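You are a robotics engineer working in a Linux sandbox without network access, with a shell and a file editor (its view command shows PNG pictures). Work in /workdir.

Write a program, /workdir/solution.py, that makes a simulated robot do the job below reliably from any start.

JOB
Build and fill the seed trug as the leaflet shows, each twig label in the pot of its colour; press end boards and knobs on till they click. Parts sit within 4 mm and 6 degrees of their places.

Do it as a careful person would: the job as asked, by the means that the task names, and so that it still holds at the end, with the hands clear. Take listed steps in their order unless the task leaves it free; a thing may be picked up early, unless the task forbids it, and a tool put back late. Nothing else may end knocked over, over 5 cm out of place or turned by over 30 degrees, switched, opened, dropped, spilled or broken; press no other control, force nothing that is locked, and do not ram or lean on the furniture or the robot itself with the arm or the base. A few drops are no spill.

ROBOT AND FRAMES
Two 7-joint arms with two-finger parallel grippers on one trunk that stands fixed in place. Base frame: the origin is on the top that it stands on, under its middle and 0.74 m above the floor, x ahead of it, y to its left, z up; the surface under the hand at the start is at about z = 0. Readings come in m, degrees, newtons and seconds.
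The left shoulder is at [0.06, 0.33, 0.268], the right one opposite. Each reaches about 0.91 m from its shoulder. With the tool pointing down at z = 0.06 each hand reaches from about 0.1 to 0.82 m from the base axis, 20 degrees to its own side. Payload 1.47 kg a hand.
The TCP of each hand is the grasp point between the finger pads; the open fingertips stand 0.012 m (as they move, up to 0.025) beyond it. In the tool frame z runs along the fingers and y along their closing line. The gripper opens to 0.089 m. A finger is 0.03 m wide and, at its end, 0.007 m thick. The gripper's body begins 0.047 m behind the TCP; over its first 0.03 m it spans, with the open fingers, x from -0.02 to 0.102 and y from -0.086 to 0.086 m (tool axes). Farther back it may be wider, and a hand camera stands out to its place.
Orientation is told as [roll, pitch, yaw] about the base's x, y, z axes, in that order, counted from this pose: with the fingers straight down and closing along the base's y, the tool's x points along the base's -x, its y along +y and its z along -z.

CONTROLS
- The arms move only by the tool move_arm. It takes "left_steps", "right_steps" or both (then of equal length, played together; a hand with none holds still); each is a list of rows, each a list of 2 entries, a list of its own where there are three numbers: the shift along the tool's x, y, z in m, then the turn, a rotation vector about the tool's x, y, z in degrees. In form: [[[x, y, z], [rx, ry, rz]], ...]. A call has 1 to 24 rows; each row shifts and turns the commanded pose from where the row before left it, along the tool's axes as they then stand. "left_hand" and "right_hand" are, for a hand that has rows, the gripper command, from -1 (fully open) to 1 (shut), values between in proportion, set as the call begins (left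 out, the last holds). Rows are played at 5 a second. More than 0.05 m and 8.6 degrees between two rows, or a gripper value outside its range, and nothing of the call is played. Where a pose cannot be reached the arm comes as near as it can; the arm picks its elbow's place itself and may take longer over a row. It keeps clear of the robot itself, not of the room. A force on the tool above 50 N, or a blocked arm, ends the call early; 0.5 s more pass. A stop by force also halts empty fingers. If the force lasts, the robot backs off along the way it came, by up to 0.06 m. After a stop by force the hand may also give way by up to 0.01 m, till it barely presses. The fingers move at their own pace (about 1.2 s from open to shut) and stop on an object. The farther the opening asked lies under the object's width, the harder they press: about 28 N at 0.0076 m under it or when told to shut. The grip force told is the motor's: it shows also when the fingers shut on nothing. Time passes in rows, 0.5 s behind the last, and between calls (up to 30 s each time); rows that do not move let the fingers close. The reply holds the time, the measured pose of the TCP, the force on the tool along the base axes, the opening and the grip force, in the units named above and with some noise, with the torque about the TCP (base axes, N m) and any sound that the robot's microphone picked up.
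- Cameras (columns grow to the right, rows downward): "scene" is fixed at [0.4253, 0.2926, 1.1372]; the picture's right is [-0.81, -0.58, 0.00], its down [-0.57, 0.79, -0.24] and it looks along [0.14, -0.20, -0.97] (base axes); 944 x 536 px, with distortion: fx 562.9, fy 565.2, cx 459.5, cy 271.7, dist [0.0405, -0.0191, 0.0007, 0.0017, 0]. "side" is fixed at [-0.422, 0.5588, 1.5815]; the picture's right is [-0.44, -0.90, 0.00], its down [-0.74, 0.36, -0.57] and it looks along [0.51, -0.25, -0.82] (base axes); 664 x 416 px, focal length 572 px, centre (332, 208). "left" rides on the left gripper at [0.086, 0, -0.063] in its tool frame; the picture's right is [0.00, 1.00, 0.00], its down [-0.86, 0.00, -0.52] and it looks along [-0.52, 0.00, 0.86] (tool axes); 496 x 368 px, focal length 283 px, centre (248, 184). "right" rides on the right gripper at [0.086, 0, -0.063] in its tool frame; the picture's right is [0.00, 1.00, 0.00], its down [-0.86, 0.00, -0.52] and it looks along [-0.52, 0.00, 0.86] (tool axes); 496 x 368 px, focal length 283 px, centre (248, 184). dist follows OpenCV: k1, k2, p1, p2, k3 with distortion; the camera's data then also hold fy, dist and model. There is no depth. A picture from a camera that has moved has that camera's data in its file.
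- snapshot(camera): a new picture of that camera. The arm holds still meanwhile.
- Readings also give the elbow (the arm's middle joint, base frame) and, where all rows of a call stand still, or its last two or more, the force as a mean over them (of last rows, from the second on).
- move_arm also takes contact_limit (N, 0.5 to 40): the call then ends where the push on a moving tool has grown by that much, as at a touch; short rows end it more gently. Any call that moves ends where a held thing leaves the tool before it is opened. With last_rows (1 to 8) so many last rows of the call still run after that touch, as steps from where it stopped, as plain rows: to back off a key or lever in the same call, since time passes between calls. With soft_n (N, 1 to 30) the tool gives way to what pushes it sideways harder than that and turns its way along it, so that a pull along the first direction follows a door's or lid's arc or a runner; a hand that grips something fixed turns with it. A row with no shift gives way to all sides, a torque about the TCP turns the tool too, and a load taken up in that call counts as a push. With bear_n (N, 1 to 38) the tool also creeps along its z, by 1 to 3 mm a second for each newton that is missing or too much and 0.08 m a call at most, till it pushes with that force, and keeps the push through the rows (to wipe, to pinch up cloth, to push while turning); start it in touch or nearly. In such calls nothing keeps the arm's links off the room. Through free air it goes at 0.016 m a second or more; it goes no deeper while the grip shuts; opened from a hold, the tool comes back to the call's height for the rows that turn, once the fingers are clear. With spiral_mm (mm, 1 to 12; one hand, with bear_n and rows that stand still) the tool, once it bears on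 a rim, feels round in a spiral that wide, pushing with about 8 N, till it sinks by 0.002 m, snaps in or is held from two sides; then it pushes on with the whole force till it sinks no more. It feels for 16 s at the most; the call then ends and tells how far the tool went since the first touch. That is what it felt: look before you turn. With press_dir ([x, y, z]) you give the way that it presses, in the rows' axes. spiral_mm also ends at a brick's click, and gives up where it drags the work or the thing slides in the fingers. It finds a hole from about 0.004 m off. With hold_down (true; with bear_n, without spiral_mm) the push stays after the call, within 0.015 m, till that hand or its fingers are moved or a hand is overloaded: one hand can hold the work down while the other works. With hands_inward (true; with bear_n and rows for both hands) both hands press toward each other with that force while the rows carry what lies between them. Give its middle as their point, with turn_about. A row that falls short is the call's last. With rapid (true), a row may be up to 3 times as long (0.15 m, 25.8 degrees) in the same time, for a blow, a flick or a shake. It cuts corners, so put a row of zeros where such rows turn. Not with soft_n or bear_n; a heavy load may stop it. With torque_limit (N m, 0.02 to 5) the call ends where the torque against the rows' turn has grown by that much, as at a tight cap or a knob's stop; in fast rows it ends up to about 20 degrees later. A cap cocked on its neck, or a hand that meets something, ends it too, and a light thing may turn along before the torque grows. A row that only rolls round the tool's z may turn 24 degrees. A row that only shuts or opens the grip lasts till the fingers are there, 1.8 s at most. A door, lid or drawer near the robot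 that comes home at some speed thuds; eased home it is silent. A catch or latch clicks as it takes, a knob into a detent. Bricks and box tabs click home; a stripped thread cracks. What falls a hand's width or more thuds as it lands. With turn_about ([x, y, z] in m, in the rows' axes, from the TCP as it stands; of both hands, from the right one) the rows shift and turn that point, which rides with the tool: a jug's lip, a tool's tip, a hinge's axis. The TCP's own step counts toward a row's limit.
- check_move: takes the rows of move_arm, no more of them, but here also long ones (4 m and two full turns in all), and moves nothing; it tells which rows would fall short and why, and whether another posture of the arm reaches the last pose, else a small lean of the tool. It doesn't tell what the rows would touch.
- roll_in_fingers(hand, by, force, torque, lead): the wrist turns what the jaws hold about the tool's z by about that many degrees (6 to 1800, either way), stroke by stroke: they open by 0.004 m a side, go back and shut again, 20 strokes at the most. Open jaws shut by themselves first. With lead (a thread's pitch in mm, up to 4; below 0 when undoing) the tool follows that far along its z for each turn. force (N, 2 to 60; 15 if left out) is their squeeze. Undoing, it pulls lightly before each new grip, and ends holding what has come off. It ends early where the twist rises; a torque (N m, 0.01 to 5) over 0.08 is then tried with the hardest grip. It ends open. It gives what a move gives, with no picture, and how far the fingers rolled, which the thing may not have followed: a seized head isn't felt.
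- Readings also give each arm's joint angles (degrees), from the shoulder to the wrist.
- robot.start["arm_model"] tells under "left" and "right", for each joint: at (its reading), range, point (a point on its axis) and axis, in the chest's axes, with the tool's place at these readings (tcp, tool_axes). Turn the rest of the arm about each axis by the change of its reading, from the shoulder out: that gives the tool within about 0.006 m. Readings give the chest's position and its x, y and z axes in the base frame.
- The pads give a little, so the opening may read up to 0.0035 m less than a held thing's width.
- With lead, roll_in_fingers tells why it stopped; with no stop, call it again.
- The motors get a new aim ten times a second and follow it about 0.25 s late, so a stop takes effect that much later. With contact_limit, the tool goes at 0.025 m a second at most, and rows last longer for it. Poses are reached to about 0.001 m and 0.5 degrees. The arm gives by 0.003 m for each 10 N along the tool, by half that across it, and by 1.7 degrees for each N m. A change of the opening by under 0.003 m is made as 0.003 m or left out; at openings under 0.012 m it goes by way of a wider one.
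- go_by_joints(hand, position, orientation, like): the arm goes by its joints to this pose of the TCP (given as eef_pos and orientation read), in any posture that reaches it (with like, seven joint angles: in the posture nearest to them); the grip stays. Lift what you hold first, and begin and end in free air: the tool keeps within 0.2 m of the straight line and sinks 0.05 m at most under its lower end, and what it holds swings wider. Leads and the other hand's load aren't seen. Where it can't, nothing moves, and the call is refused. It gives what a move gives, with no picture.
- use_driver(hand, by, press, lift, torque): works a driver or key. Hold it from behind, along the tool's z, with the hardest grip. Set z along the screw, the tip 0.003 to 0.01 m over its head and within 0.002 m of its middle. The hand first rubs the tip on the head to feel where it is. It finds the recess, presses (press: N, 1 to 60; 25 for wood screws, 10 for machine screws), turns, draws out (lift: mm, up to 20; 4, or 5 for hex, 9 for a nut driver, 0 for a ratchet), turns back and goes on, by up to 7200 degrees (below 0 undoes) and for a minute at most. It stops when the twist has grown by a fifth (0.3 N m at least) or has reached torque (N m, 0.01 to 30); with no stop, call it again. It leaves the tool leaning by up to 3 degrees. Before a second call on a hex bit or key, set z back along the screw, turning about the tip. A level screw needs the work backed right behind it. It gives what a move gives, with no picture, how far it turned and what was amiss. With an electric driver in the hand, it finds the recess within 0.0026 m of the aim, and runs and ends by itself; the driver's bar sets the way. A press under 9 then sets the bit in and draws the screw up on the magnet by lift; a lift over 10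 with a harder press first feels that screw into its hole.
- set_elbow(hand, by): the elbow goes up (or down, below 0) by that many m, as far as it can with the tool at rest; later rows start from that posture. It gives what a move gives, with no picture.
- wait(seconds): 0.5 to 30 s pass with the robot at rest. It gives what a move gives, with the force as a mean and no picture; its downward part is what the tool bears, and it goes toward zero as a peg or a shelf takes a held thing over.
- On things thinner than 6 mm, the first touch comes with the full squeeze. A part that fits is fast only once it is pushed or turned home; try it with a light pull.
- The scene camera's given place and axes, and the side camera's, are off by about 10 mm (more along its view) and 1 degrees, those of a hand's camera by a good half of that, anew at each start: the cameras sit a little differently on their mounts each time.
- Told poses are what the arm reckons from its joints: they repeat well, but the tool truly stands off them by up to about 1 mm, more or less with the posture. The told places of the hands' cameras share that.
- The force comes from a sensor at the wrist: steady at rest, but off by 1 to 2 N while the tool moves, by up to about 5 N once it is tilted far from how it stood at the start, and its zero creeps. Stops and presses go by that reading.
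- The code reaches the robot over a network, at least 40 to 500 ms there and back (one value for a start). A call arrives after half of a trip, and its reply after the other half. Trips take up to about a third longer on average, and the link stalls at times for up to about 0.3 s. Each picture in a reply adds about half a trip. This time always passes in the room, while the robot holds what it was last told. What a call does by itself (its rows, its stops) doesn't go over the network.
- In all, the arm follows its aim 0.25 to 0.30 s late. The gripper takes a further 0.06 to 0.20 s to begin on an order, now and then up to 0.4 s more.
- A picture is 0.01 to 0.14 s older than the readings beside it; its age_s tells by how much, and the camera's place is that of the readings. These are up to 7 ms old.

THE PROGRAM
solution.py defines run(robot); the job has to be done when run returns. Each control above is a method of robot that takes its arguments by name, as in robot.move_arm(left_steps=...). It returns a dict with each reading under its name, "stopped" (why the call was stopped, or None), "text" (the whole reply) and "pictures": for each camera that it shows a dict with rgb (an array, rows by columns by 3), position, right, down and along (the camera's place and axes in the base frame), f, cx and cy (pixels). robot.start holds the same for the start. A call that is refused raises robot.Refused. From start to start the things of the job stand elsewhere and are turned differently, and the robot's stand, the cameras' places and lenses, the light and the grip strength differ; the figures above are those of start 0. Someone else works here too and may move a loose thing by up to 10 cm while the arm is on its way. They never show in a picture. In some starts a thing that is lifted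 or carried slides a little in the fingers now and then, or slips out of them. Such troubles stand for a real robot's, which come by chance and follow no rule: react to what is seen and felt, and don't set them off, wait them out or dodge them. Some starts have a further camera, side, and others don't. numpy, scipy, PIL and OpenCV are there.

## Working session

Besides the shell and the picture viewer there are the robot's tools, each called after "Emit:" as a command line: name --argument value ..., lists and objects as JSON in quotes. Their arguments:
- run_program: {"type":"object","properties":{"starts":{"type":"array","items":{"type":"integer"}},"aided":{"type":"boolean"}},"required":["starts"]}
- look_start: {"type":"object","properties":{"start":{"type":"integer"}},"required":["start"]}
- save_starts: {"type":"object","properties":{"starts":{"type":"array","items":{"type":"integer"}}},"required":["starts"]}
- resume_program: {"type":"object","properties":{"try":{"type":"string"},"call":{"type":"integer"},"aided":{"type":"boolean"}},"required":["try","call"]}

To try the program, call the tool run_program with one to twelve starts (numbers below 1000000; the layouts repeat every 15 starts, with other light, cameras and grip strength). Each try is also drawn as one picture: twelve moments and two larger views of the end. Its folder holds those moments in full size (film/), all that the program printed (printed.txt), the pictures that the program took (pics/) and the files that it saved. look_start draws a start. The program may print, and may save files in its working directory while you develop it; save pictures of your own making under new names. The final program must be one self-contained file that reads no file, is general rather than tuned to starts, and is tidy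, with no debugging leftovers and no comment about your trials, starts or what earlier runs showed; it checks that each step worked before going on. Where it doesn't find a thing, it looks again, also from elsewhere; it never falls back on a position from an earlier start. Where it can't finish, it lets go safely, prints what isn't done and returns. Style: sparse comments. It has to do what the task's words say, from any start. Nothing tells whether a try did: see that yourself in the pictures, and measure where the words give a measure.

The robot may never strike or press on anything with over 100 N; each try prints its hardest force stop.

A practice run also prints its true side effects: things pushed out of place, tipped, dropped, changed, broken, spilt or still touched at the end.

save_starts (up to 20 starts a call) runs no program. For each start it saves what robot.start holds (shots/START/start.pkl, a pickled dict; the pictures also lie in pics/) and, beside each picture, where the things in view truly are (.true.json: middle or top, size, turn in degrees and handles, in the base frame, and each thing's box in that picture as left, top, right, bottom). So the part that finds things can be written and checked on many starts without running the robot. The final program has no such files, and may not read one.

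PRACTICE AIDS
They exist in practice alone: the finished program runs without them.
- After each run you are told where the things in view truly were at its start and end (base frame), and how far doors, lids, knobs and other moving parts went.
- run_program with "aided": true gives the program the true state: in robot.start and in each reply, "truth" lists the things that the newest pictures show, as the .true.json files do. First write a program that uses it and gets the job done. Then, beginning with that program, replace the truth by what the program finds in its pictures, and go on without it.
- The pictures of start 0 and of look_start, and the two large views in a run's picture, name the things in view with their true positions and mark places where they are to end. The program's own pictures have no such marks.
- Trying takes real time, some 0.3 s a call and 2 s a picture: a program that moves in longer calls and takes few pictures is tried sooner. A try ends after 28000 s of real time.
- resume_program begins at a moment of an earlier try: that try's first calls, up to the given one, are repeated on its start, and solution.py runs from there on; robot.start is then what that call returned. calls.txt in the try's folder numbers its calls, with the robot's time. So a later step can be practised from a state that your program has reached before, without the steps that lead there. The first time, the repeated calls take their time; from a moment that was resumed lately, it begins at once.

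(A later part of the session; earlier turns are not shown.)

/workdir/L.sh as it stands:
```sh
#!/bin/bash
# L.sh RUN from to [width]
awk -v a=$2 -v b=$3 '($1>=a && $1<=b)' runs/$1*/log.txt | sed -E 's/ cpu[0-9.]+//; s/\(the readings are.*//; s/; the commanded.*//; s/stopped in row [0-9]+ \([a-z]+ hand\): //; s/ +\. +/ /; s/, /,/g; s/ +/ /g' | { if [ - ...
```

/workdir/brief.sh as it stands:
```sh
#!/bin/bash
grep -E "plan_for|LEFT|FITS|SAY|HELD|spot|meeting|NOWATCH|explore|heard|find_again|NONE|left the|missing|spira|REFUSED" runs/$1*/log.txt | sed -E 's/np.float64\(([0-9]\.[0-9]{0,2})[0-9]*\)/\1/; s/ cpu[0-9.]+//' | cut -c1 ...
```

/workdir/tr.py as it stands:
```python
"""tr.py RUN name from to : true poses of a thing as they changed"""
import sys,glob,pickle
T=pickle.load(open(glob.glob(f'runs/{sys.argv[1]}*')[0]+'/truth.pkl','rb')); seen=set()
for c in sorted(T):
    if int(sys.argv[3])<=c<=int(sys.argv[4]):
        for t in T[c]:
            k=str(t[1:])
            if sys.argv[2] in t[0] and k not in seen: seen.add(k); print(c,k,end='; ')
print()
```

```bash
cd /workdir && ./L.sh 035_start70 503 516 150 | grep -vE "go_b";  ./L.sh 035_start70 524 540 150 | grep -vE "go_b"; python3 tr.py 035_start70 "blue twig" 470 600;  ./L.sh 035_start70 708 730 170 | grep -E "HELD"; ./brief.sh 035_start67 170 | awk '$1>80 && $1<135'
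```

```text
503 move r 1 right=0.46 t971 [443.2,-145.0,147.7] F [1.1,-0.2,-0.5] w24.0 
505 PIC right
506 move r 16 conta=4 t978 [496.1,-47.9,42.5] F [0.4,0.2,-1.0] w24.0 
507 PIC right
508 move r 9 conta=3 t980 [495.4,-44.3,29.8] F [0.8,0.2,-0.8] w24.0 
509 move r 1 right=1 t982 [496.7,-44.3,32.0] F [1.1,-0.3,1.8] w0.0 
510 move r 1 right=0.46 t983 [495.2,-44.4,30.0] F [0.4,0.3,-1.1] w24.0 
511 move r 11 t986 [496.4,-58.3,98.9] F [0.3,0.0,-1.0] w24.0 
512 move r 1 right=-1 t988 [496.3,-58.3,98.5] F [0.2,-0.1,-1.2] w88.8 
514 PIC right
516 PIC right
516 spot blue label n2 0.64 (425.3 -40.9 4.5 y-10.6 l90.0) None
524 move r 1 right=0.46 t1028 [223.6,-698.5,276.3] F [0.3,0.2,-1.4] w23.6 
531 PIC right
532 move r 16 conta=4 t1045 [495.0,-44.4,42.3] F [0.8,0.0,-0.8] w23.6 
533 PIC right
534 move r 9 conta=3 t1047 [495.0,-41.3,30.3] F [0.7,0.1,-1.0] w23.6 
535 move r 1 right=1 t1049 [495.7,-41.1,32.2] F [0.1,-0.5,2.9] w0.0 
536 move r 1 right=0.46 t1050 [495.3,-40.9,29.4] F [0.5,0.0,-1.0] w24.0 
537 move r 11 t1053 [496.3,-55.3,99.5] F [0.5,0.2,-1.1] w24.0 
538 move r 1 right=-1 t1055 [496.2,-55.3,99.2] F [0.4,0.2,-1.1] w88.8 
540 PIC right
475 ([0.303, -0.031, 0.049], 174.0, 0); 489 ([0.303, -0.031, 0.118], 174.0, 1); 493 ([0.47, -0.041, 0.005], 94.0, 90); 514 ([0.469, -0.038, 0.004], 94.0, 90); 540 ([0.469, -0.035, 0.004], 94.0, 90); 566 ([0.469, -0.034, 0.074], 94.0, 90); 572 ([0.379, 0.045, 0.077], 179.0, 93); 575 ([0.38, 0.044, 0.02], 180.0, 91); 581 ([0.381, 0.045, 0.005], 180.0, 90); 596 ([0.381, 0.046, 0.075], -180.0, 90); 
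717 HELD handle slide [-1.7 0.1 -1.1 | -0.0 10.6 0.1] sup [[0.58,36.0]]
727 HELD handle slide [1.6 -0.2 7.1 | -0.0 0.4 0.2] sup [[0.44,75.0],[0.33,33.0]] carrier [-0.3 0.5 -0.0 | 0.0 0.0 0.0] [[0.82,726.0],[0.74,465.0]]
 85 HELD end board slide [0.9 0.7 0.0 | -0.4 0.1 -0.3] sup [[0.91, 82.0], [0.84, 32.0]] carrier [0.3 -0.1 0.1 | 0.0 -0.0 0.1] [[0.98, 127.0], [0.99, 104.0]]
 88 HELD end board slide [0.6 0.6 -0.3 | -0.2 -0.0 -0.2] sup [[0.98, 80.0], [0.91, 32.0]] carrier [0.0 0.4 0.1 | 0.0 -0.0 0.0] [[0.98, 118.0], [0.79, 71.0]]
 89 insert LEFT [0.2 -0.1 -1.5 | 0.1 -0.3 0.1]
 92   . move r 8 bear_=21 soft_=1.5 t192 [349.0, 268.5, 115.2] F [0.6, 0.7, 19.3] w9.9 q [64, 45, 0, 70, 0, 65, 2]  heard: snap
 96 FITS end board True [0.4 0.6 0.2 | 0.2 -0.1 0.1]
 96 plan_for slat left tilt 0 cost 1.6 (205.1 -100.9 11.9 y-0.0 l0.0) 
109 HELD slat slide [-0.1 0.1 -0.3 | -0.0 0.0 0.0] sup [[1.0, 26.0]]
118 HELD slat slide [-1.5 0.0 -0.1 | 0.0 -0.0 -0.0] sup [[0.9, 91.0], [1.0, 24.0]] carrier [0.3 -0.2 -0.0 | -0.0 0.0 -0.1] [[0.9, 134.0], [1.0, 46.0]]
121 HELD slat slide [-1.4 -0.1 -0.4 | 0.0 0.1 0.1] sup [[0.96, 89.0], [0.71, 24.0]] carrier [0.1 -0.2 -0.1 | 0.0 0.0 0.1] [[0.93, 121.0], [1.0, 52.0]]
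123 insert LEFT [0.0 0.3 -1.0 | 0.1 0.0 -0.0]
127 FITS slat True [0.1 -0.3 0.8 | -0.5 -0.0 0.0]
127 plan_for slat left tilt 0 cost 3.0 (205.9 -49.4 11.8 y-0.0 l0.0) 
```

```bash
cd /workdir && ls && wc -l src/*.py && cat build.sh
```

```text
L.sh
__pycache__
brief.sh
build.sh
cache
dev
e.py
e2.py
ed.py
fitlib.py
lab.py
layouts.py
m_col.py
m_end.py
m_end2.py
m_fix.py
m_floor.py
m_link.py
m_link2.py
m_link3.py
m_link4.py
m_rest.py
main.py
mkresume.py
pics
runs
shots
sims.sh
solution.py
src
src_old1
src_old2
src_old3
start0
t_b.py
t_b2.py
t_c.py
t_cal.py
t_dbg.py
t_e.py
t_find.py
t_h.py
t_hx.py
t_k.py
t_k2.py
t_k3.py
t_k4.py
t_kn.py
t_l.py
t_l2.py
t_l3.py
t_map.py
t_n.py
t_o.py
t_o2.py
t_plan.py
t_r.py
t_rt.py
t_s.py
t_shape.py
t_sim.py
t_slide.py
t_surf.py
t_u.py
t_u2.py
t_u3.py
t_v.py
t_w.py
t_x.py
t_x2.py
t_x3.py
t_y.py
t_z.py
tools.py
tr.py
v
worlds
x_base.py
   196 src/10_geometry.py
   128 src/20_arm.py
   244 src/30_shapes.py
   390 src/40_sight.py
   389 src/50_hand.py
   383 src/60_bench.py
   173 src/70_grips.py
   520 src/80_job.py
  2423 total
#!/bin/bash
cd /workdir; cat src/*.py > main.py; cat main.py $@ > solution.py; python3 -m py_compile solution.py
```

```bash
cd /workdir && cat src/10_geometry.py src/20_arm.py
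```

```text
"""Builds and fills the seed trug: finds each part by sight, fits it by sight and feel, and checks it."""
import contextlib
import copy
import functools
import itertools

import cv2
import numpy as np
from scipy.optimize import linear_sum_assignment
from scipy.spatial.transform import Rotation

MM = 0.001
UP = np.array([0.0, 0.0, 1.0])
CHANCE = np.random.default_rng(0)


class Trouble(Exception):
    """A step did not work."""


class Stuck(Trouble):
    """A step did not work, and is not likely to at another try."""


# ---------------------------------------------------------------- poses and boxes

def shift(x=0.0, y=0.0, z=0.0):
    pose = np.eye(4)
    pose[:3, 3] = x, y, z
    return pose


def turn(axis, degrees):
    pose = np.eye(4)
    i, j = {"x": (1, 2), "y": (2, 0), "z": (0, 1)}[axis]
    c, s = np.cos(np.radians(degrees)), np.sin(np.radians(degrees))
    pose[i, i], pose[i, j], pose[j, i], pose[j, j] = c, -s, s, c
    return pose


def flat(x, y, z, yaw=0.0):
    return shift(x, y, z) @ turn("z", yaw)


def twist(six):
    """The pose for a shift and a rotation vector, or one pose for each of many."""
    six = np.asarray(six, float)
    pose = np.tile(np.eye(4), six.shape[:-1] + (1, 1))
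    pose[..., :3, 3], pose[..., :3, :3] = six[..., :3], Rotation.from_rotvec(six[..., 3:]).as_matrix()
    return pose


def untwist(pose):
    return np.r_[pose[:3, 3], Rotation.from_matrix(pose[:3, :3]).as_rotvec()]


def inverse(pose):
    return np.linalg.inv(pose)


def apply(pose, points):
    return np.asarray(points) @ pose[:3, :3].T + pose[:3, 3]


def unit(v):
    return v / (np.linalg.norm(v, axis=-1, keepdims=True) + 1e-12)


def yaw_of(pose):
    return np.degrees(np.arctan2(pose[1, 0], pose[0, 0]))


def lean_of(pose):
    return np.degrees(np.arccos(np.clip(pose[2, 2], -1, 1)))


def has_fallen(pose):
    return bool(lean_of(pose) > 15)


def apart(a, b):
    return np.linalg.norm(a[:3, 3] - b[:3, 3])


def angle_between(a, b):
    return np.degrees(Rotation.from_matrix(a[:3, :3].T @ b[:3, :3]).magnitude())


def raised(pose, by, up=UP):
    return shift(*up * by) @ pose


CORNERS = np.array(list(itertools.product((-1, 1), repeat=3)), float)


class Boxes:
    """Oriented boxes, each rounded off by a radius."""

    def __init__(self, poses=(), halves=(), radii=()):
        self.poses = np.reshape(poses, (-1, 4, 4))
        self.halves = np.reshape(halves, (-1, 3))
        self.radii = np.reshape(radii, -1)

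    def __len__(self):
        return len(self.poses)

    def __add__(self, other):
        return join([self, other])

    def at(self, poses):
        """Copies of the boxes at one pose or at each of many."""
        poses = np.reshape(poses, (-1, 1, 4, 4))
        return Boxes(poses @ self.poses, np.tile(self.halves, (len(poses), 1)), np.tile(self.radii, len(poses)))

    def grown(self, by):
        return Boxes(self.poses, self.halves, self.radii + by)

    def mirrored(self):
        mirror = np.diag([1, -1, 1, 1])
        return Boxes(mirror @ self.poses @ mirror, self.halves, self.radii)

    def extents(self):
        return np.einsum("nij,nj->ni", abs(self.poses[:, :3, :3]), self.halves) + self.radii[:, None]

    def corners(self):
        local = CORNERS * (self.halves + self.radii[:, None])[:, None]
        return local @ self.poses[:, :3, :3].transpose(0, 2, 1) + self.poses[:, None, :3, 3]

    def bottom(self):
        return self.poses[:, 2, 3] - self.extents()[:, 2]

    def gaps(self, other, most=0.05):
        """For each box, a lower bound of its distance from the other boxes."""
        gaps = np.full(len(self), most)
        offset = other.poses[None, :, :3, 3] - self.poses[:, None, :3, 3]
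        near = (abs(offset) < self.extents()[:, None] + other.extents()[None] + most).all(2)
        i, j = np.nonzero(near)
        if not len(i):
            return gaps
        mine = self.poses[i, :3, :3].transpose(0, 2, 1)
        theirs = other.poses[j, :3, :3].transpose(0, 2, 1)
        offset = offset[i, j]
        crossed = np.cross(mine[:, :, None], theirs[:, None]).reshape(-1, 9, 3)
        axes = unit(np.concatenate([mine, theirs, crossed, offset[:, None]], 1))
        across = axes.transpose(0, 2, 1)
        room = (abs(offset[:, None] @ across) - self.halves[i, None] @ abs(mine @ across)
                - other.halves[j, None] @ abs(theirs @ across))[:, 0]
        room[abs(axes).sum(2) < 0.5] = -1.0
        np.minimum.at(gaps, i, room.max(1) - self.radii[i] - other.radii[j])
        return gaps

    def contain(self, points):
        local = (points[None] - self.poses[:, None, :3, 3]) @ self.poses[:, :3, :3]
        return (abs(local) <= (self.halves + self.radii[:, None])[:, None]).all(2).any(0)

    def hide(self, eye, points):
        """Which points the boxes hide from the eye."""
        if not len(self) or not len(points):
            return np.zeros(len(points), bool)
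        low, high = np.minimum(points.min(0), eye), np.maximum(points.max(0), eye)
        centres, extents = self.poses[:, :3, 3], self.extents()
        near = ((centres + extents > low) & (centres - extents < high)).all(1)
        axes = self.poses[near, :3, :3]
        start = (points[None] - centres[near, None]) @ axes
        way = (eye - points)[None] @ axes + 1e-12
        half = (self.halves + self.radii[:, None])[near, None]
        a, b = (-half - start) / way, (half - start) / way
        return (np.minimum(a, b).max(2).clip(0) < np.maximum(a, b).min(2).clip(None, 1)).any(0)


def join(groups):
    groups = [Boxes(), *groups]
    return Boxes(*(np.concatenate([getattr(g, part) for g in groups]) for part in ("poses", "halves", "radii")))


# Sizes of shapes are written in mm.

def block(x0, x1, y0, y1, z0, z1):
    low, high = np.array([x0, y0, z0]) * MM, np.array([x1, y1, z1]) * MM
    return Boxes(shift(*(low + high) / 2), abs(high - low) / 2, 0.0)


def bar(a, b, width=0.0, depth=0.0, radius=0.0):
    a, b = np.array(a) * MM, np.array(b) * MM
    along = unit(b - a)
    side = unit(np.cross(along, np.eye(3)[abs(along).argmin()]))
    pose = shift(*(a + b) / 2)
    pose[:3, :3] = np.stack([np.cross(side, along), side, along], 1)
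    return Boxes(pose, [width * MM / 2, depth * MM / 2, np.linalg.norm(b - a) / 2], radius * MM)


def drum(radius, z0, z1, sides=8):
    half = radius * np.tan(np.pi / sides)
    return block(-radius, radius, -half, half, z0, z1).at([turn("z", 360 * k / sides) for k in range(sides // 2)])


# ---------------------------------------------------------------- the robot's body

HANDS = ("left", "right")
FULL_OPENING = 0.0888
LINKS = np.array([[0, 0, 0], [0, 0, 0], [0, 0, 293], [52.5, 0, 0], [-77.5, 0, 342.5], [0, 0, 0], [-76, 0, 97]]) * MM
TOOL = shift(z=0.1498) @ turn("z", 180)
FINGERS_DOWN = turn("y", 180)
LENS = shift(0.086, 0, -0.063) @ turn("y", -31.1) @ turn("z", 90)
LINK_BOXES = {
    1: block(0, 0, -70, 8, 0, 115).grown(0.06),
    2: bar((0, 0, -170), (0, 0, -70), radius=56) + bar((0, 0, -90), (52, -20, 0), radius=58),
    3: join([bar((0, -25, 0), (0, 75, 0), radius=62), bar((0, 68, 0), (-77, 65, 80), radius=58),
             bar((0, 0, 0), (-77, 0, 80), radius=56), bar((0, 60, 0), (-77, 0, 190), radius=55),
             block(-77, -77, 0, 50, 80, 125).grown(0.054), bar((-77, 0, 80), (-77, 0, 230), radius=51)]),
    4: block(0, 0, -18, 44, -70, 0).grown(0.047),
    5: block(-76, 0, -12, 12, 0, 0).grown(0.046) + bar((-76, 0, 5), (-76, 0, 65), radius=45),
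}
MAST = join([drum(52, 0, 50), block(-130, 45, -32, 32, 0, 125), block(-65, -20, -22, 22, 0, 1000),
             block(-110, 80, -70, 70, 680, 1000)])
WALLS = block(-400, -230, -2000, 2000, 0, 2000) + block(1120, 1300, -2000, 2000, 0, 2000)
COLUMN = join([drum(70, 0, 110, 12), drum(54, 0, 300, 12), block(-95, -50, -30, 30, 0, 70)])
PALM = join([block(-23, 23, -53, 53, -77, -45), block(-31, 31, -53, 53, -115, -77),
             block(-38, 38, -53, 53, -180, -115), block(-58, -30, -18, 18, -119, -79)])
CAMERA_BODY = block(72, 104, -14, 14, -96, -58) + bar((34, 0, -122), (82, 0, -88), 9, 9)


def finger_swing(opening):
    return np.arcsin((opening / 2 - 0.0089) / 0.055)


def tip_reach(opening):
    """How far the fingertips stand beyond the TCP."""
    return 0.055 * np.cos(finger_swing(opening)) - 0.030


def finger_boxes(opening):
    y, tip = opening / 2 / MM, tip_reach(opening) / MM
    swing = finger_swing(opening) + np.radians(26)
    knuckle = (0, 35 + 47 * np.sin(swing), -90 + 47 * np.cos(swing))
    finger = join([block(-15.3, 15.3, y, y + 7, tip - 38, tip), block(-10, 10, y, y + 14, tip - 38, tip - 13),
                   block(-15, 15, y + 1, y + 19, tip - 54, tip - 38),
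                   bar((0, y + 14, tip - 48), knuckle, 8, 0, radius=7), bar(knuckle, (0, 35, -90), radius=8)])
    return finger.at([np.eye(4), turn("z", 180)])


def hand_boxes(opening):
    return finger_boxes(opening) + PALM + CAMERA_BODY


class Arm:
    """Kinematics of one arm; joint angles in degrees, many postures at a time."""

    def __init__(self, model, chest):
        self.shoulder = np.array(model["point"][0]) + chest
        self.sign = np.sign(model["axis"][0][2])
        self.limits = np.array(model["range"]) + [[8, -8], [8, -8], [8, -8], [36, -18], [8, -8], [8, -8], [12, -12]]
        self.column = COLUMN.at(shift(*self.shoulder[:2]))
        self.parts = {k: boxes if self.shoulder[1] > 0 else boxes.mirrored() for k, boxes in LINK_BOXES.items()}
        self.crown = Boxes(shift(*self.shoulder), [0, 0, 0], 0.1)

    def frames(self, joints):
        joints = np.radians(np.reshape(joints, (-1, 7)))
        pose, frames = shift(*self.shoulder), []
        for k in range(7):
            i, j, angle = (2, 0, joints[:, k]) if k % 2 else (0, 1, self.sign * joints[:, k])
            step = np.tile(shift(*LINKS[k]), (len(joints), 1, 1))
            step[:, i, i] = step[:, j, j] = np.cos(angle)
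            step[:, j, i], step[:, i, j] = np.sin(angle), -np.sin(angle)
            pose = pose @ step
            frames.append(pose)
        return frames + [pose @ TOOL]

    def tool(self, joints):
        return self.frames(joints)[-1]

    def links(self, joints):
        """The links' boxes, one group for each link."""
        frames = self.frames(joints)
        return [boxes.at(frames[k]) for k, boxes in self.parts.items()]

    def first_guess(self, poses):
        along = poses[:, :3, 2]
        knee = poses[:, :3, 3] - 0.2468 * along - self.shoulder
        bearing = np.arctan2(knee[:, 1], knee[:, 0])
        pitch = np.arctan2(along[:, 0] * np.cos(bearing) + along[:, 1] * np.sin(bearing), along[:, 2]) % (2 * np.pi)
        out = np.hypot(knee[:, 0], knee[:, 1]) + 0.076 * np.cos(pitch)
        height = knee[:, 2] - 0.076 * np.sin(pitch)
        upper, fore = np.hypot(0.0525, 0.293), np.hypot(0.0775, 0.3425)
        bend = np.arccos(np.clip((out ** 2 + height ** 2 - upper ** 2 - fore ** 2) / (2 * upper * fore), -1, 0.98))
        lift = np.arctan2(out, height) - np.arctan2(fore * np.sin(bend), upper + fore * np.cos(bend))
        joints = np.zeros((len(poses), 7))
        joints[:, 0] = self.sign * np.degrees(bearing)
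        joints[:, 1] = np.degrees(lift) - 10.2
        joints[:, 3] = np.degrees(bend) + 22.9
        joints[:, 5] = np.degrees(pitch) - joints[:, 1] - joints[:, 3]
        rest = self.tool(joints)[:, :3, :3].transpose(0, 2, 1) @ poses[:, :3, :3]
        joints[:, 6] = self.sign * np.degrees(np.arctan2(rest[:, 1, 0] - rest[:, 0, 1], rest[:, 0, 0] + rest[:, 1, 1]))
        return joints

    def flipped_guess(self, poses):
        """Postures with the wrist turned over, which reach nearer to the shoulder."""
        joints = self.solve(poses)[0]
        roll = -150 * np.sign(joints[:, 4])
        return np.c_[joints[:, :2], 0 * roll, joints[:, 3].clip(None, 150), roll, -joints[:, 5], joints[:, 6] + 180]

    def solve(self, poses, like=None):
        """Elbow-up postures for the tool poses, or those nearest to `like`; and which of them can be taken."""
        poses = np.reshape(poses, (-1, 4, 4))
        like = self.first_guess(poses) if like is None else np.broadcast_to(like, (len(poses), 7))
        joints = like.astype(float)
        for _ in range(10):
            frames = self.frames(joints)
            tool = frames[-1]
            error = np.c_[poses[:, :3, 3] - tool[:, :3, 3],
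                          0.1 * np.cross(tool[:, :3, :3], poses[:, :3, :3], axis=1).sum(2)]
            axes = np.stack([f[:, :3, 1] if k % 2 else self.sign * f[:, :3, 2] for k, f in enumerate(frames[:7])], 1)
            levers = tool[:, None, :3, 3] - np.stack([f[:, :3, 3] for f in frames[:7]], 1)
            jacobian = np.concatenate([np.cross(axes, levers), 0.2 * axes], 2)
            ease = np.radians(like - joints) * [0, 0, 0.7, 0, 0.2, 0, 0]
            wanted = error - (ease[:, None] @ jacobian)[:, 0]
            square = jacobian.transpose(0, 2, 1) @ jacobian + 2e-6 * np.eye(6)
            step = ease + (jacobian @ np.linalg.solve(square, wanted[..., None]))[..., 0]
            joints += np.degrees(step / np.maximum(1, abs(step).max(1, keepdims=True) / 0.5))
        joints = (joints + 180) % 360 - 180
        within = ((joints > self.limits[:, 0]) & (joints < self.limits[:, 1])).all(1)
        return joints, within & (abs(error).max(1) < 0.001) & (abs(joints[:, 2]) < 45)
```

```bash
cd /workdir && cat src/30_shapes.py
```

```text
# ---------------------------------------------------------------- the shapes of the parts

PAINTS = {"red": (1.3, -0.3), "yellow": (0.38, -1.4), "blue": (-0.35, 0.37),
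          "purple": (0.62, 0.65), "white": (0.21, -0.22), "green": (-0.55, -0.75)}
SURFACES = ("none", "any", "paint", "wood", "pale", "sage", "dark", "ruddy", "soil", "print", *PAINTS)
EDGE = np.dtype([("point", float, 3), ("along", float, 3), ("out", float, 3), ("faces", float, (2, 3)),
                 ("surface", int), ("sharp", bool), ("depth", float)])


def edge(a, b, faces, surface, depth, sharp=True, spacing=7.0):
    """Samples of the edge from a to b, where two faces with these normals meet."""
    a, b = np.array(a, float), np.array(b, float)
    count = int(np.ceil(np.linalg.norm(b - a) / spacing))
    samples = np.zeros(count, EDGE)
    samples["point"] = (a + (b - a) * (np.arange(count)[:, None] + 0.5) / count) * MM
    samples["along"], samples["faces"], samples["sharp"] = unit(b - a), unit(np.array(faces, float)), sharp
    samples["surface"], samples["depth"] = SURFACES.index(surface), depth * MM
    samples["out"] = unit(samples["faces"].sum(1))
    return samples


def placed(edges, pose):
    edges = edges.copy()
    edges["point"] = apply(pose, edges["point"])
    for direction in ("along", "out", "faces"):
        edges[direction] = edges[direction] @ pose[:3, :3].T
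    return edges


def prism(outline, z0, z1, surface, depth, corners=True):
    """Edges of a prism whose outline runs anticlockwise, or clockwise round a hole."""
    points = np.c_[outline, np.zeros(len(outline))]
    ends = np.roll(points, -1, 0)
    sides = np.cross(ends - points, UP)
    edges = []
    for k, (a, b) in enumerate(zip(points, ends)):
        edges += [edge(a + z * UP, b + z * UP, (face, sides[k]), surface, depth) for z, face in ((z0, -UP), (z1, UP))]
        if corners:
            edges.append(edge(a + z0 * UP, a + z1 * UP, (sides[k - 1], sides[k]), surface, depth))
    return np.concatenate(edges)


def upright(half_outline, thickness, surface, depth):
    """Edges of a board that stands along x, from the right half of its outline."""
    outline = half_outline + [(-x, z) for x, z in reversed(half_outline)]
    return placed(prism(outline, -thickness / 2, thickness / 2, surface, depth), turn("x", 90))


def oblong(x0, x1, y0, y1):
    return [(x0, y0), (x1, y0), (x1, y1), (x0, y1)]


def lathe(profile, surface, depth, sides=24):
    """Edges of a turned shape; the profile of (radius, height) runs with the material on its left."""
    profile = np.array([(r, 0, z) for r, z in profile], float)
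    normals = unit(np.cross([0, 1, 0], np.diff(profile, axis=0)))
    facet = [turn("z", side * 180 / sides)[:3, :3] for side in (-1, 1)]
    edges = []
    for k, normal in enumerate(normals):
        if abs(normal[0]) > 0.3 and np.linalg.norm(profile[k + 1] - profile[k]) > 3:
            edges.append(edge(profile[k], profile[k + 1], [f @ normal for f in facet], surface, depth, False, 4.0))
        if k:
            edges.append(edge(profile[k] - [0, 1, 0], profile[k] + [0, 1, 0], normals[k - 1:k + 1], surface, depth,
                              normals[k - 1] @ normal < 0.5))
    return np.concatenate([placed(np.concatenate(edges), turn("z", 360 * k / sides)) for k in range(sides)])


def hole(x, y, radius, z0, z1, surface, depth, sides):
    profile = [(radius + 1, z1), (radius, z1), (radius, z0), (radius + 1, z0)]
    edges = lathe(profile, surface, depth, sides)
    return placed(edges[edges["sharp"]], shift(x * MM, y * MM))


def band(radius, z, out, surface):
    """The line round a stick at which a colour ends, going up (1) or down (-1)."""
    line = edge((radius, -1, z), (radius, 1, z), [(1, 0, 0), (0, 0, 0)], surface, 4, False)
    line["out"] = out * UP
    return np.concatenate([placed(line, turn("z", yaw)) for yaw in range(0, 360, 18)])


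def both(edges):
    return np.concatenate([edges, placed(edges, turn("z", 180))])


def twice(boxes):
    return boxes.at([np.eye(4), turn("z", 180)])


class Shape:
    """What a part looks like and what room it takes; the origin lies under its middle."""

    def __init__(self, name, edges, boxes, heart, repeat=180, solid=None):
        self.name, self.boxes, self.repeat = name, boxes, repeat
        self.solid = boxes if solid is None else solid
        self.heart, self.heart_surface = np.array(heart[0]) * MM, SURFACES.index(heart[1])
        edges = np.concatenate(edges)
        buried = self.solid.contain(edges["point"] + 0.7 * MM * edges["out"])
        self.edges = np.random.default_rng(0).permutation(edges[~buried])
        self.radius = np.hypot(*self.edges["point"][:, :2].T).max()

    def skin(self):
        """Points just inside its edges, and their surfaces."""
        edges = self.edges[self.edges["surface"] > 0][:100]
        return edges["point"] - edges["out"] * edges["depth"][:, None] / 2, edges["surface"]


POT_PLACES = {"red": (-66, 35), "yellow": (0, 35), "blue": (66, 35),
              "purple": (-66, -35), "white": (0, -35), "green": (66, -35)}

FLOOR = Shape(
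    "floor",
    [prism(oblong(-125, 125, -84, 84), 0, 14, "wood", 8),
     both(prism(oblong(99.7, 110.3, -30.5, 30.5)[::-1], 0, 14, "none", 2, corners=False)),
     both(prism(oblong(89.3, 97.5, -57.7, 57.7), 14, 32, "none", 3))],
    block(-125, 125, -84, 84, 0, 14) + twice(block(89.3, 97.5, -57.7, 57.7, 14, 32)), ((0, 0, 14), "wood"))

END_BOXES = join([block(-82, 82, -5, 5, 0, 15.5), block(-65.5, 65.5, -5, 5, 15.5, 36), block(-16, 16, -5, 5, 36, 112),
                  twice(block(74.8, 82, -5, 5, 15.5, 38)), block(-30, 30, -5, 5, -13, 0),
                  twice(block(-32, 0, -5, 5, 0, 90.7).at(shift(0.0655, 0, 0.036) @ turn("y", -33.08)))])
END = Shape(
    "end board",
    [upright([(82, 0), (82, 38), (76.3, 38), (74.8, 33), (74.8, 15.5), (65.5, 15.5), (65.5, 36), (16, 112)],
             10, "sage", 4),
     prism(oblong(-30, 30, -5, 5), -13, 0, "none", 3), lathe([(4, 113), (4, 133), (3, 134.5), (0, 134.5)], "none", 2, 16)],
    END_BOXES + drum(4, 112, 134, 4), ((0, 0, 50), "sage"), solid=END_BOXES + drum(2.7, 112, 133, 4))

SLAT = Shape(
    "slat", [upright([(98, 0), (99.4, 4), (99.4, 14), (110.6, 14), (110.6, 4), (112, 0), (123, 0), (123, 34)],
                     8, "pale", 3.5)],
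    join([block(-123, 123, -4, 4, 14, 34), block(-99.4, 99.4, -4, 4, 0, 14), twice(block(110.7, 123, -4, 4, 0, 14))]),
    ((0, 0, 30), "pale"))

PLATE = Shape(
    "pot plate",
    [prism(oblong(-99, 99, -65, 65), 0, 6, "wood", 5)] + [hole(x, y, 20.5, 0, 6, "wood", 4, 20)
                                                         for x, y in POT_PLACES.values()],
    join([block(-99, 99, -14.5, 14.5, 0, 6), twice(block(-99, 99, 55.5, 65, 0, 6)),
          twice(block(86.5, 99, -65, 65, 0, 6)), twice(block(20.5, 45.5, -65, 65, 0, 6))]), ((0, 0, 6), "wood"))

HANDLE = Shape(
    "handle", [prism(oblong(-122, 122, -11, 11), 0, 12, "wood", 7), both(hole(105, 0, 4.6, 0, 12, "none", 2, 12))],
    block(-122, 122, -11, 11, 0, 12), ((0, 0, 8), "wood"))

POT = Shape(
    "pot",
    [lathe([(0, 0), (15, 0), (16.9, 9)], "any", 6), lathe([(16.9, 9), (21.6, 32)], "paint", 6),
     lathe([(21.6, 32), (23.1, 33.5), (23.3, 44.5), (22.4, 45.8), (21.2, 46.2)], "paint", 2),
     lathe([(21.2, 46.2), (20.5, 45.6), (20.45, 43)], "none", 1),
     lathe([(20, 45), (20, 46.2), (0, 46.2)], "soil", 5)],
    drum(23.3, 32, 46.5, 12) + drum(21.6, 16, 32) + drum(18.3, 0, 16), ((0, 0, 42), "soil"), 0,
    drum(21, 32, 41) + drum(16, 16, 32) + drum(13.5, 0, 16))

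LABEL = Shape(
    "label",
    [lathe([(0, 0), (3.5, 0), (4.5, 2), (4.5, 42)], "dark", 3.5, 16), lathe([(4.5, 42), (4.5, 71)], "wood", 3.5, 16),
     lathe([(4.5, 71), (4.5, 86.5), (3.3, 88), (0, 88)], "paint", 3.5, 16),
     band(4.5, 42, 1, "dark"), band(4.5, 71, -1, "paint")],
    drum(4.5, 0, 88, 4), ((0, 0, 57), "any"), 0, drum(3, 0, 87, 4))

KNOB = Shape(
    "knob", [lathe([(0, 0), (9, 0), (9.7, 1.5), (9.7, 14.5), (8.6, 17), (6, 19), (0, 20)], "ruddy", 5)],
    drum(10, 0, 20), ((0, 0, 12), "ruddy"), 0, drum(8, 1, 16))

END_RACK = Shape("end rack", [prism(oblong(-60, 60, -48, 48), 0, 18, "dark", 6)],
                 block(-60, 60, -48, 48, 0, 18), ((0, 0, 18), "dark"))
RIDGES = ((13, 21), (31, 39))
SLAT_RACK = Shape(
    "slat rack", [prism(oblong(-50, 50, -41, 41), 0, 12, "dark", 5),
                  *[both(prism(oblong(-50, 50, *y), 12, 23, "none", 4)) for y in RIDGES]],
    block(-50, 50, -41, 41, 0, 23), ((0, 0, 12), "dark"),
    solid=join([block(-50, 50, -41, 41, 0, 12), *[twice(block(-50, 50, *y, 12, 23)) for y in RIDGES]]))
HOLDER = Shape("label holder", [prism(oblong(-118, 118, -17, 17), 0, 26, "dark", 7)],
               block(-118, 118, -17, 17, 0, 26), ((0, 0, 20), "any"))

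LEAFLET_FACE = shift(0, -0.09, 0.006) @ turn("x", 58)
LEAFLET = Shape(
    "leaflet", [placed(prism(oblong(-212, 212, 0, 296), -2, 0, "pale", 7), LEAFLET_FACE)],
    block(-215, 215, -6, 310, -8, 1).at(LEAFLET_FACE) + block(-195, 195, 50, 108, 0, 220), ((0, -11, 131), "print"), 360,
    block(-212, 212, 0, 296, -2, 0).at(LEAFLET_FACE))

STOCK = {END_RACK: [(END, shift(0, y, 0.018)) for y in (-0.027, 0.027)],
         SLAT_RACK: [(SLAT, shift(0, y, 0.012)) for y in (-0.026, 0.026)],
         HOLDER: [(LABEL, shift(0.04 * k - 0.1, 0, 0.005)) for k in range(6)]}
PLATE_STAND = 0.009
RESTS = {POT: [np.eye(4), shift(z=0.0146) @ turn("y", 76), shift(z=0.0465) @ turn("y", 180)],
         KNOB: [np.eye(4), shift(z=0.0097) @ turn("y", 90), shift(z=0.02) @ turn("y", 180)],
         LABEL: [shift(z=0.0045) @ turn("y", 90)],
         END: [shift(z=0.005) @ turn("x", 90)],
         SLAT: [np.eye(4), shift(z=0.004) @ turn("x", 90), shift(z=0.034) @ turn("x", 180)],
         HANDLE: [np.eye(4), shift(z=0.011) @ turn("x", 90)],
         PLATE: [np.eye(4), shift(z=PLATE_STAND)]}
PAINTED = {shape: np.array([apply(turn("z", yaw), (r * MM, 0, z * MM)) for yaw in range(0, 360, 15)])
           for shape, r, z in ((POT, 21.8, 45), (LABEL, 1.5, 83))}


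class Thing:
    """A part where it is believed to be, with the things that rest in it."""

    def __init__(self, shape, pose, carrier=None):
        self.shape, self.pose, self.carrier, self.load = shape, pose, None, []
        self.colour, self.tints, self.seen_from = "", [], np.inf
        self.rest_on(carrier)

    def __str__(self):
        return f"{self.colour} {self.shape.name}".strip()

    def rest_on(self, carrier):
        if self.carrier:
            self.carrier.load.remove(self)
        self.carrier = carrier
        if carrier:
            carrier.load.append(self)

    def with_load(self):
        return [self] + [thing for part in self.load for thing in part.with_load()]

    def move(self, pose):
        change = pose @ inverse(self.pose)
        for thing in self.with_load():
            thing.pose = change @ thing.pose

    def edges(self):
        edges = self.shape.edges.copy()
        edges["surface"][edges["surface"] == SURFACES.index("paint")] = SURFACES.index(self.colour or "any")
        return edges

    def whole(self):
        """Its shape in its colour, together with what rests in it."""
        if not self.load or self.shape is HOLDER:
            shape = copy.copy(self.shape)
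            shape.edges = self.edges()
            return shape
        parts = [(part.shape, inverse(self.pose) @ part.pose) for part in self.with_load()]
        return Shape(self.shape.name, [placed(shape.edges, pose) for shape, pose in parts],
                     join(shape.boxes.at(pose) for shape, pose in parts), ((0, 0, 25), "any"),
                     solid=join(shape.solid.at(pose) for shape, pose in parts))

    def boxes(self):
        return self.shape.boxes.at(self.pose)

    def solid(self):
        return self.shape.solid.at(self.pose)
```

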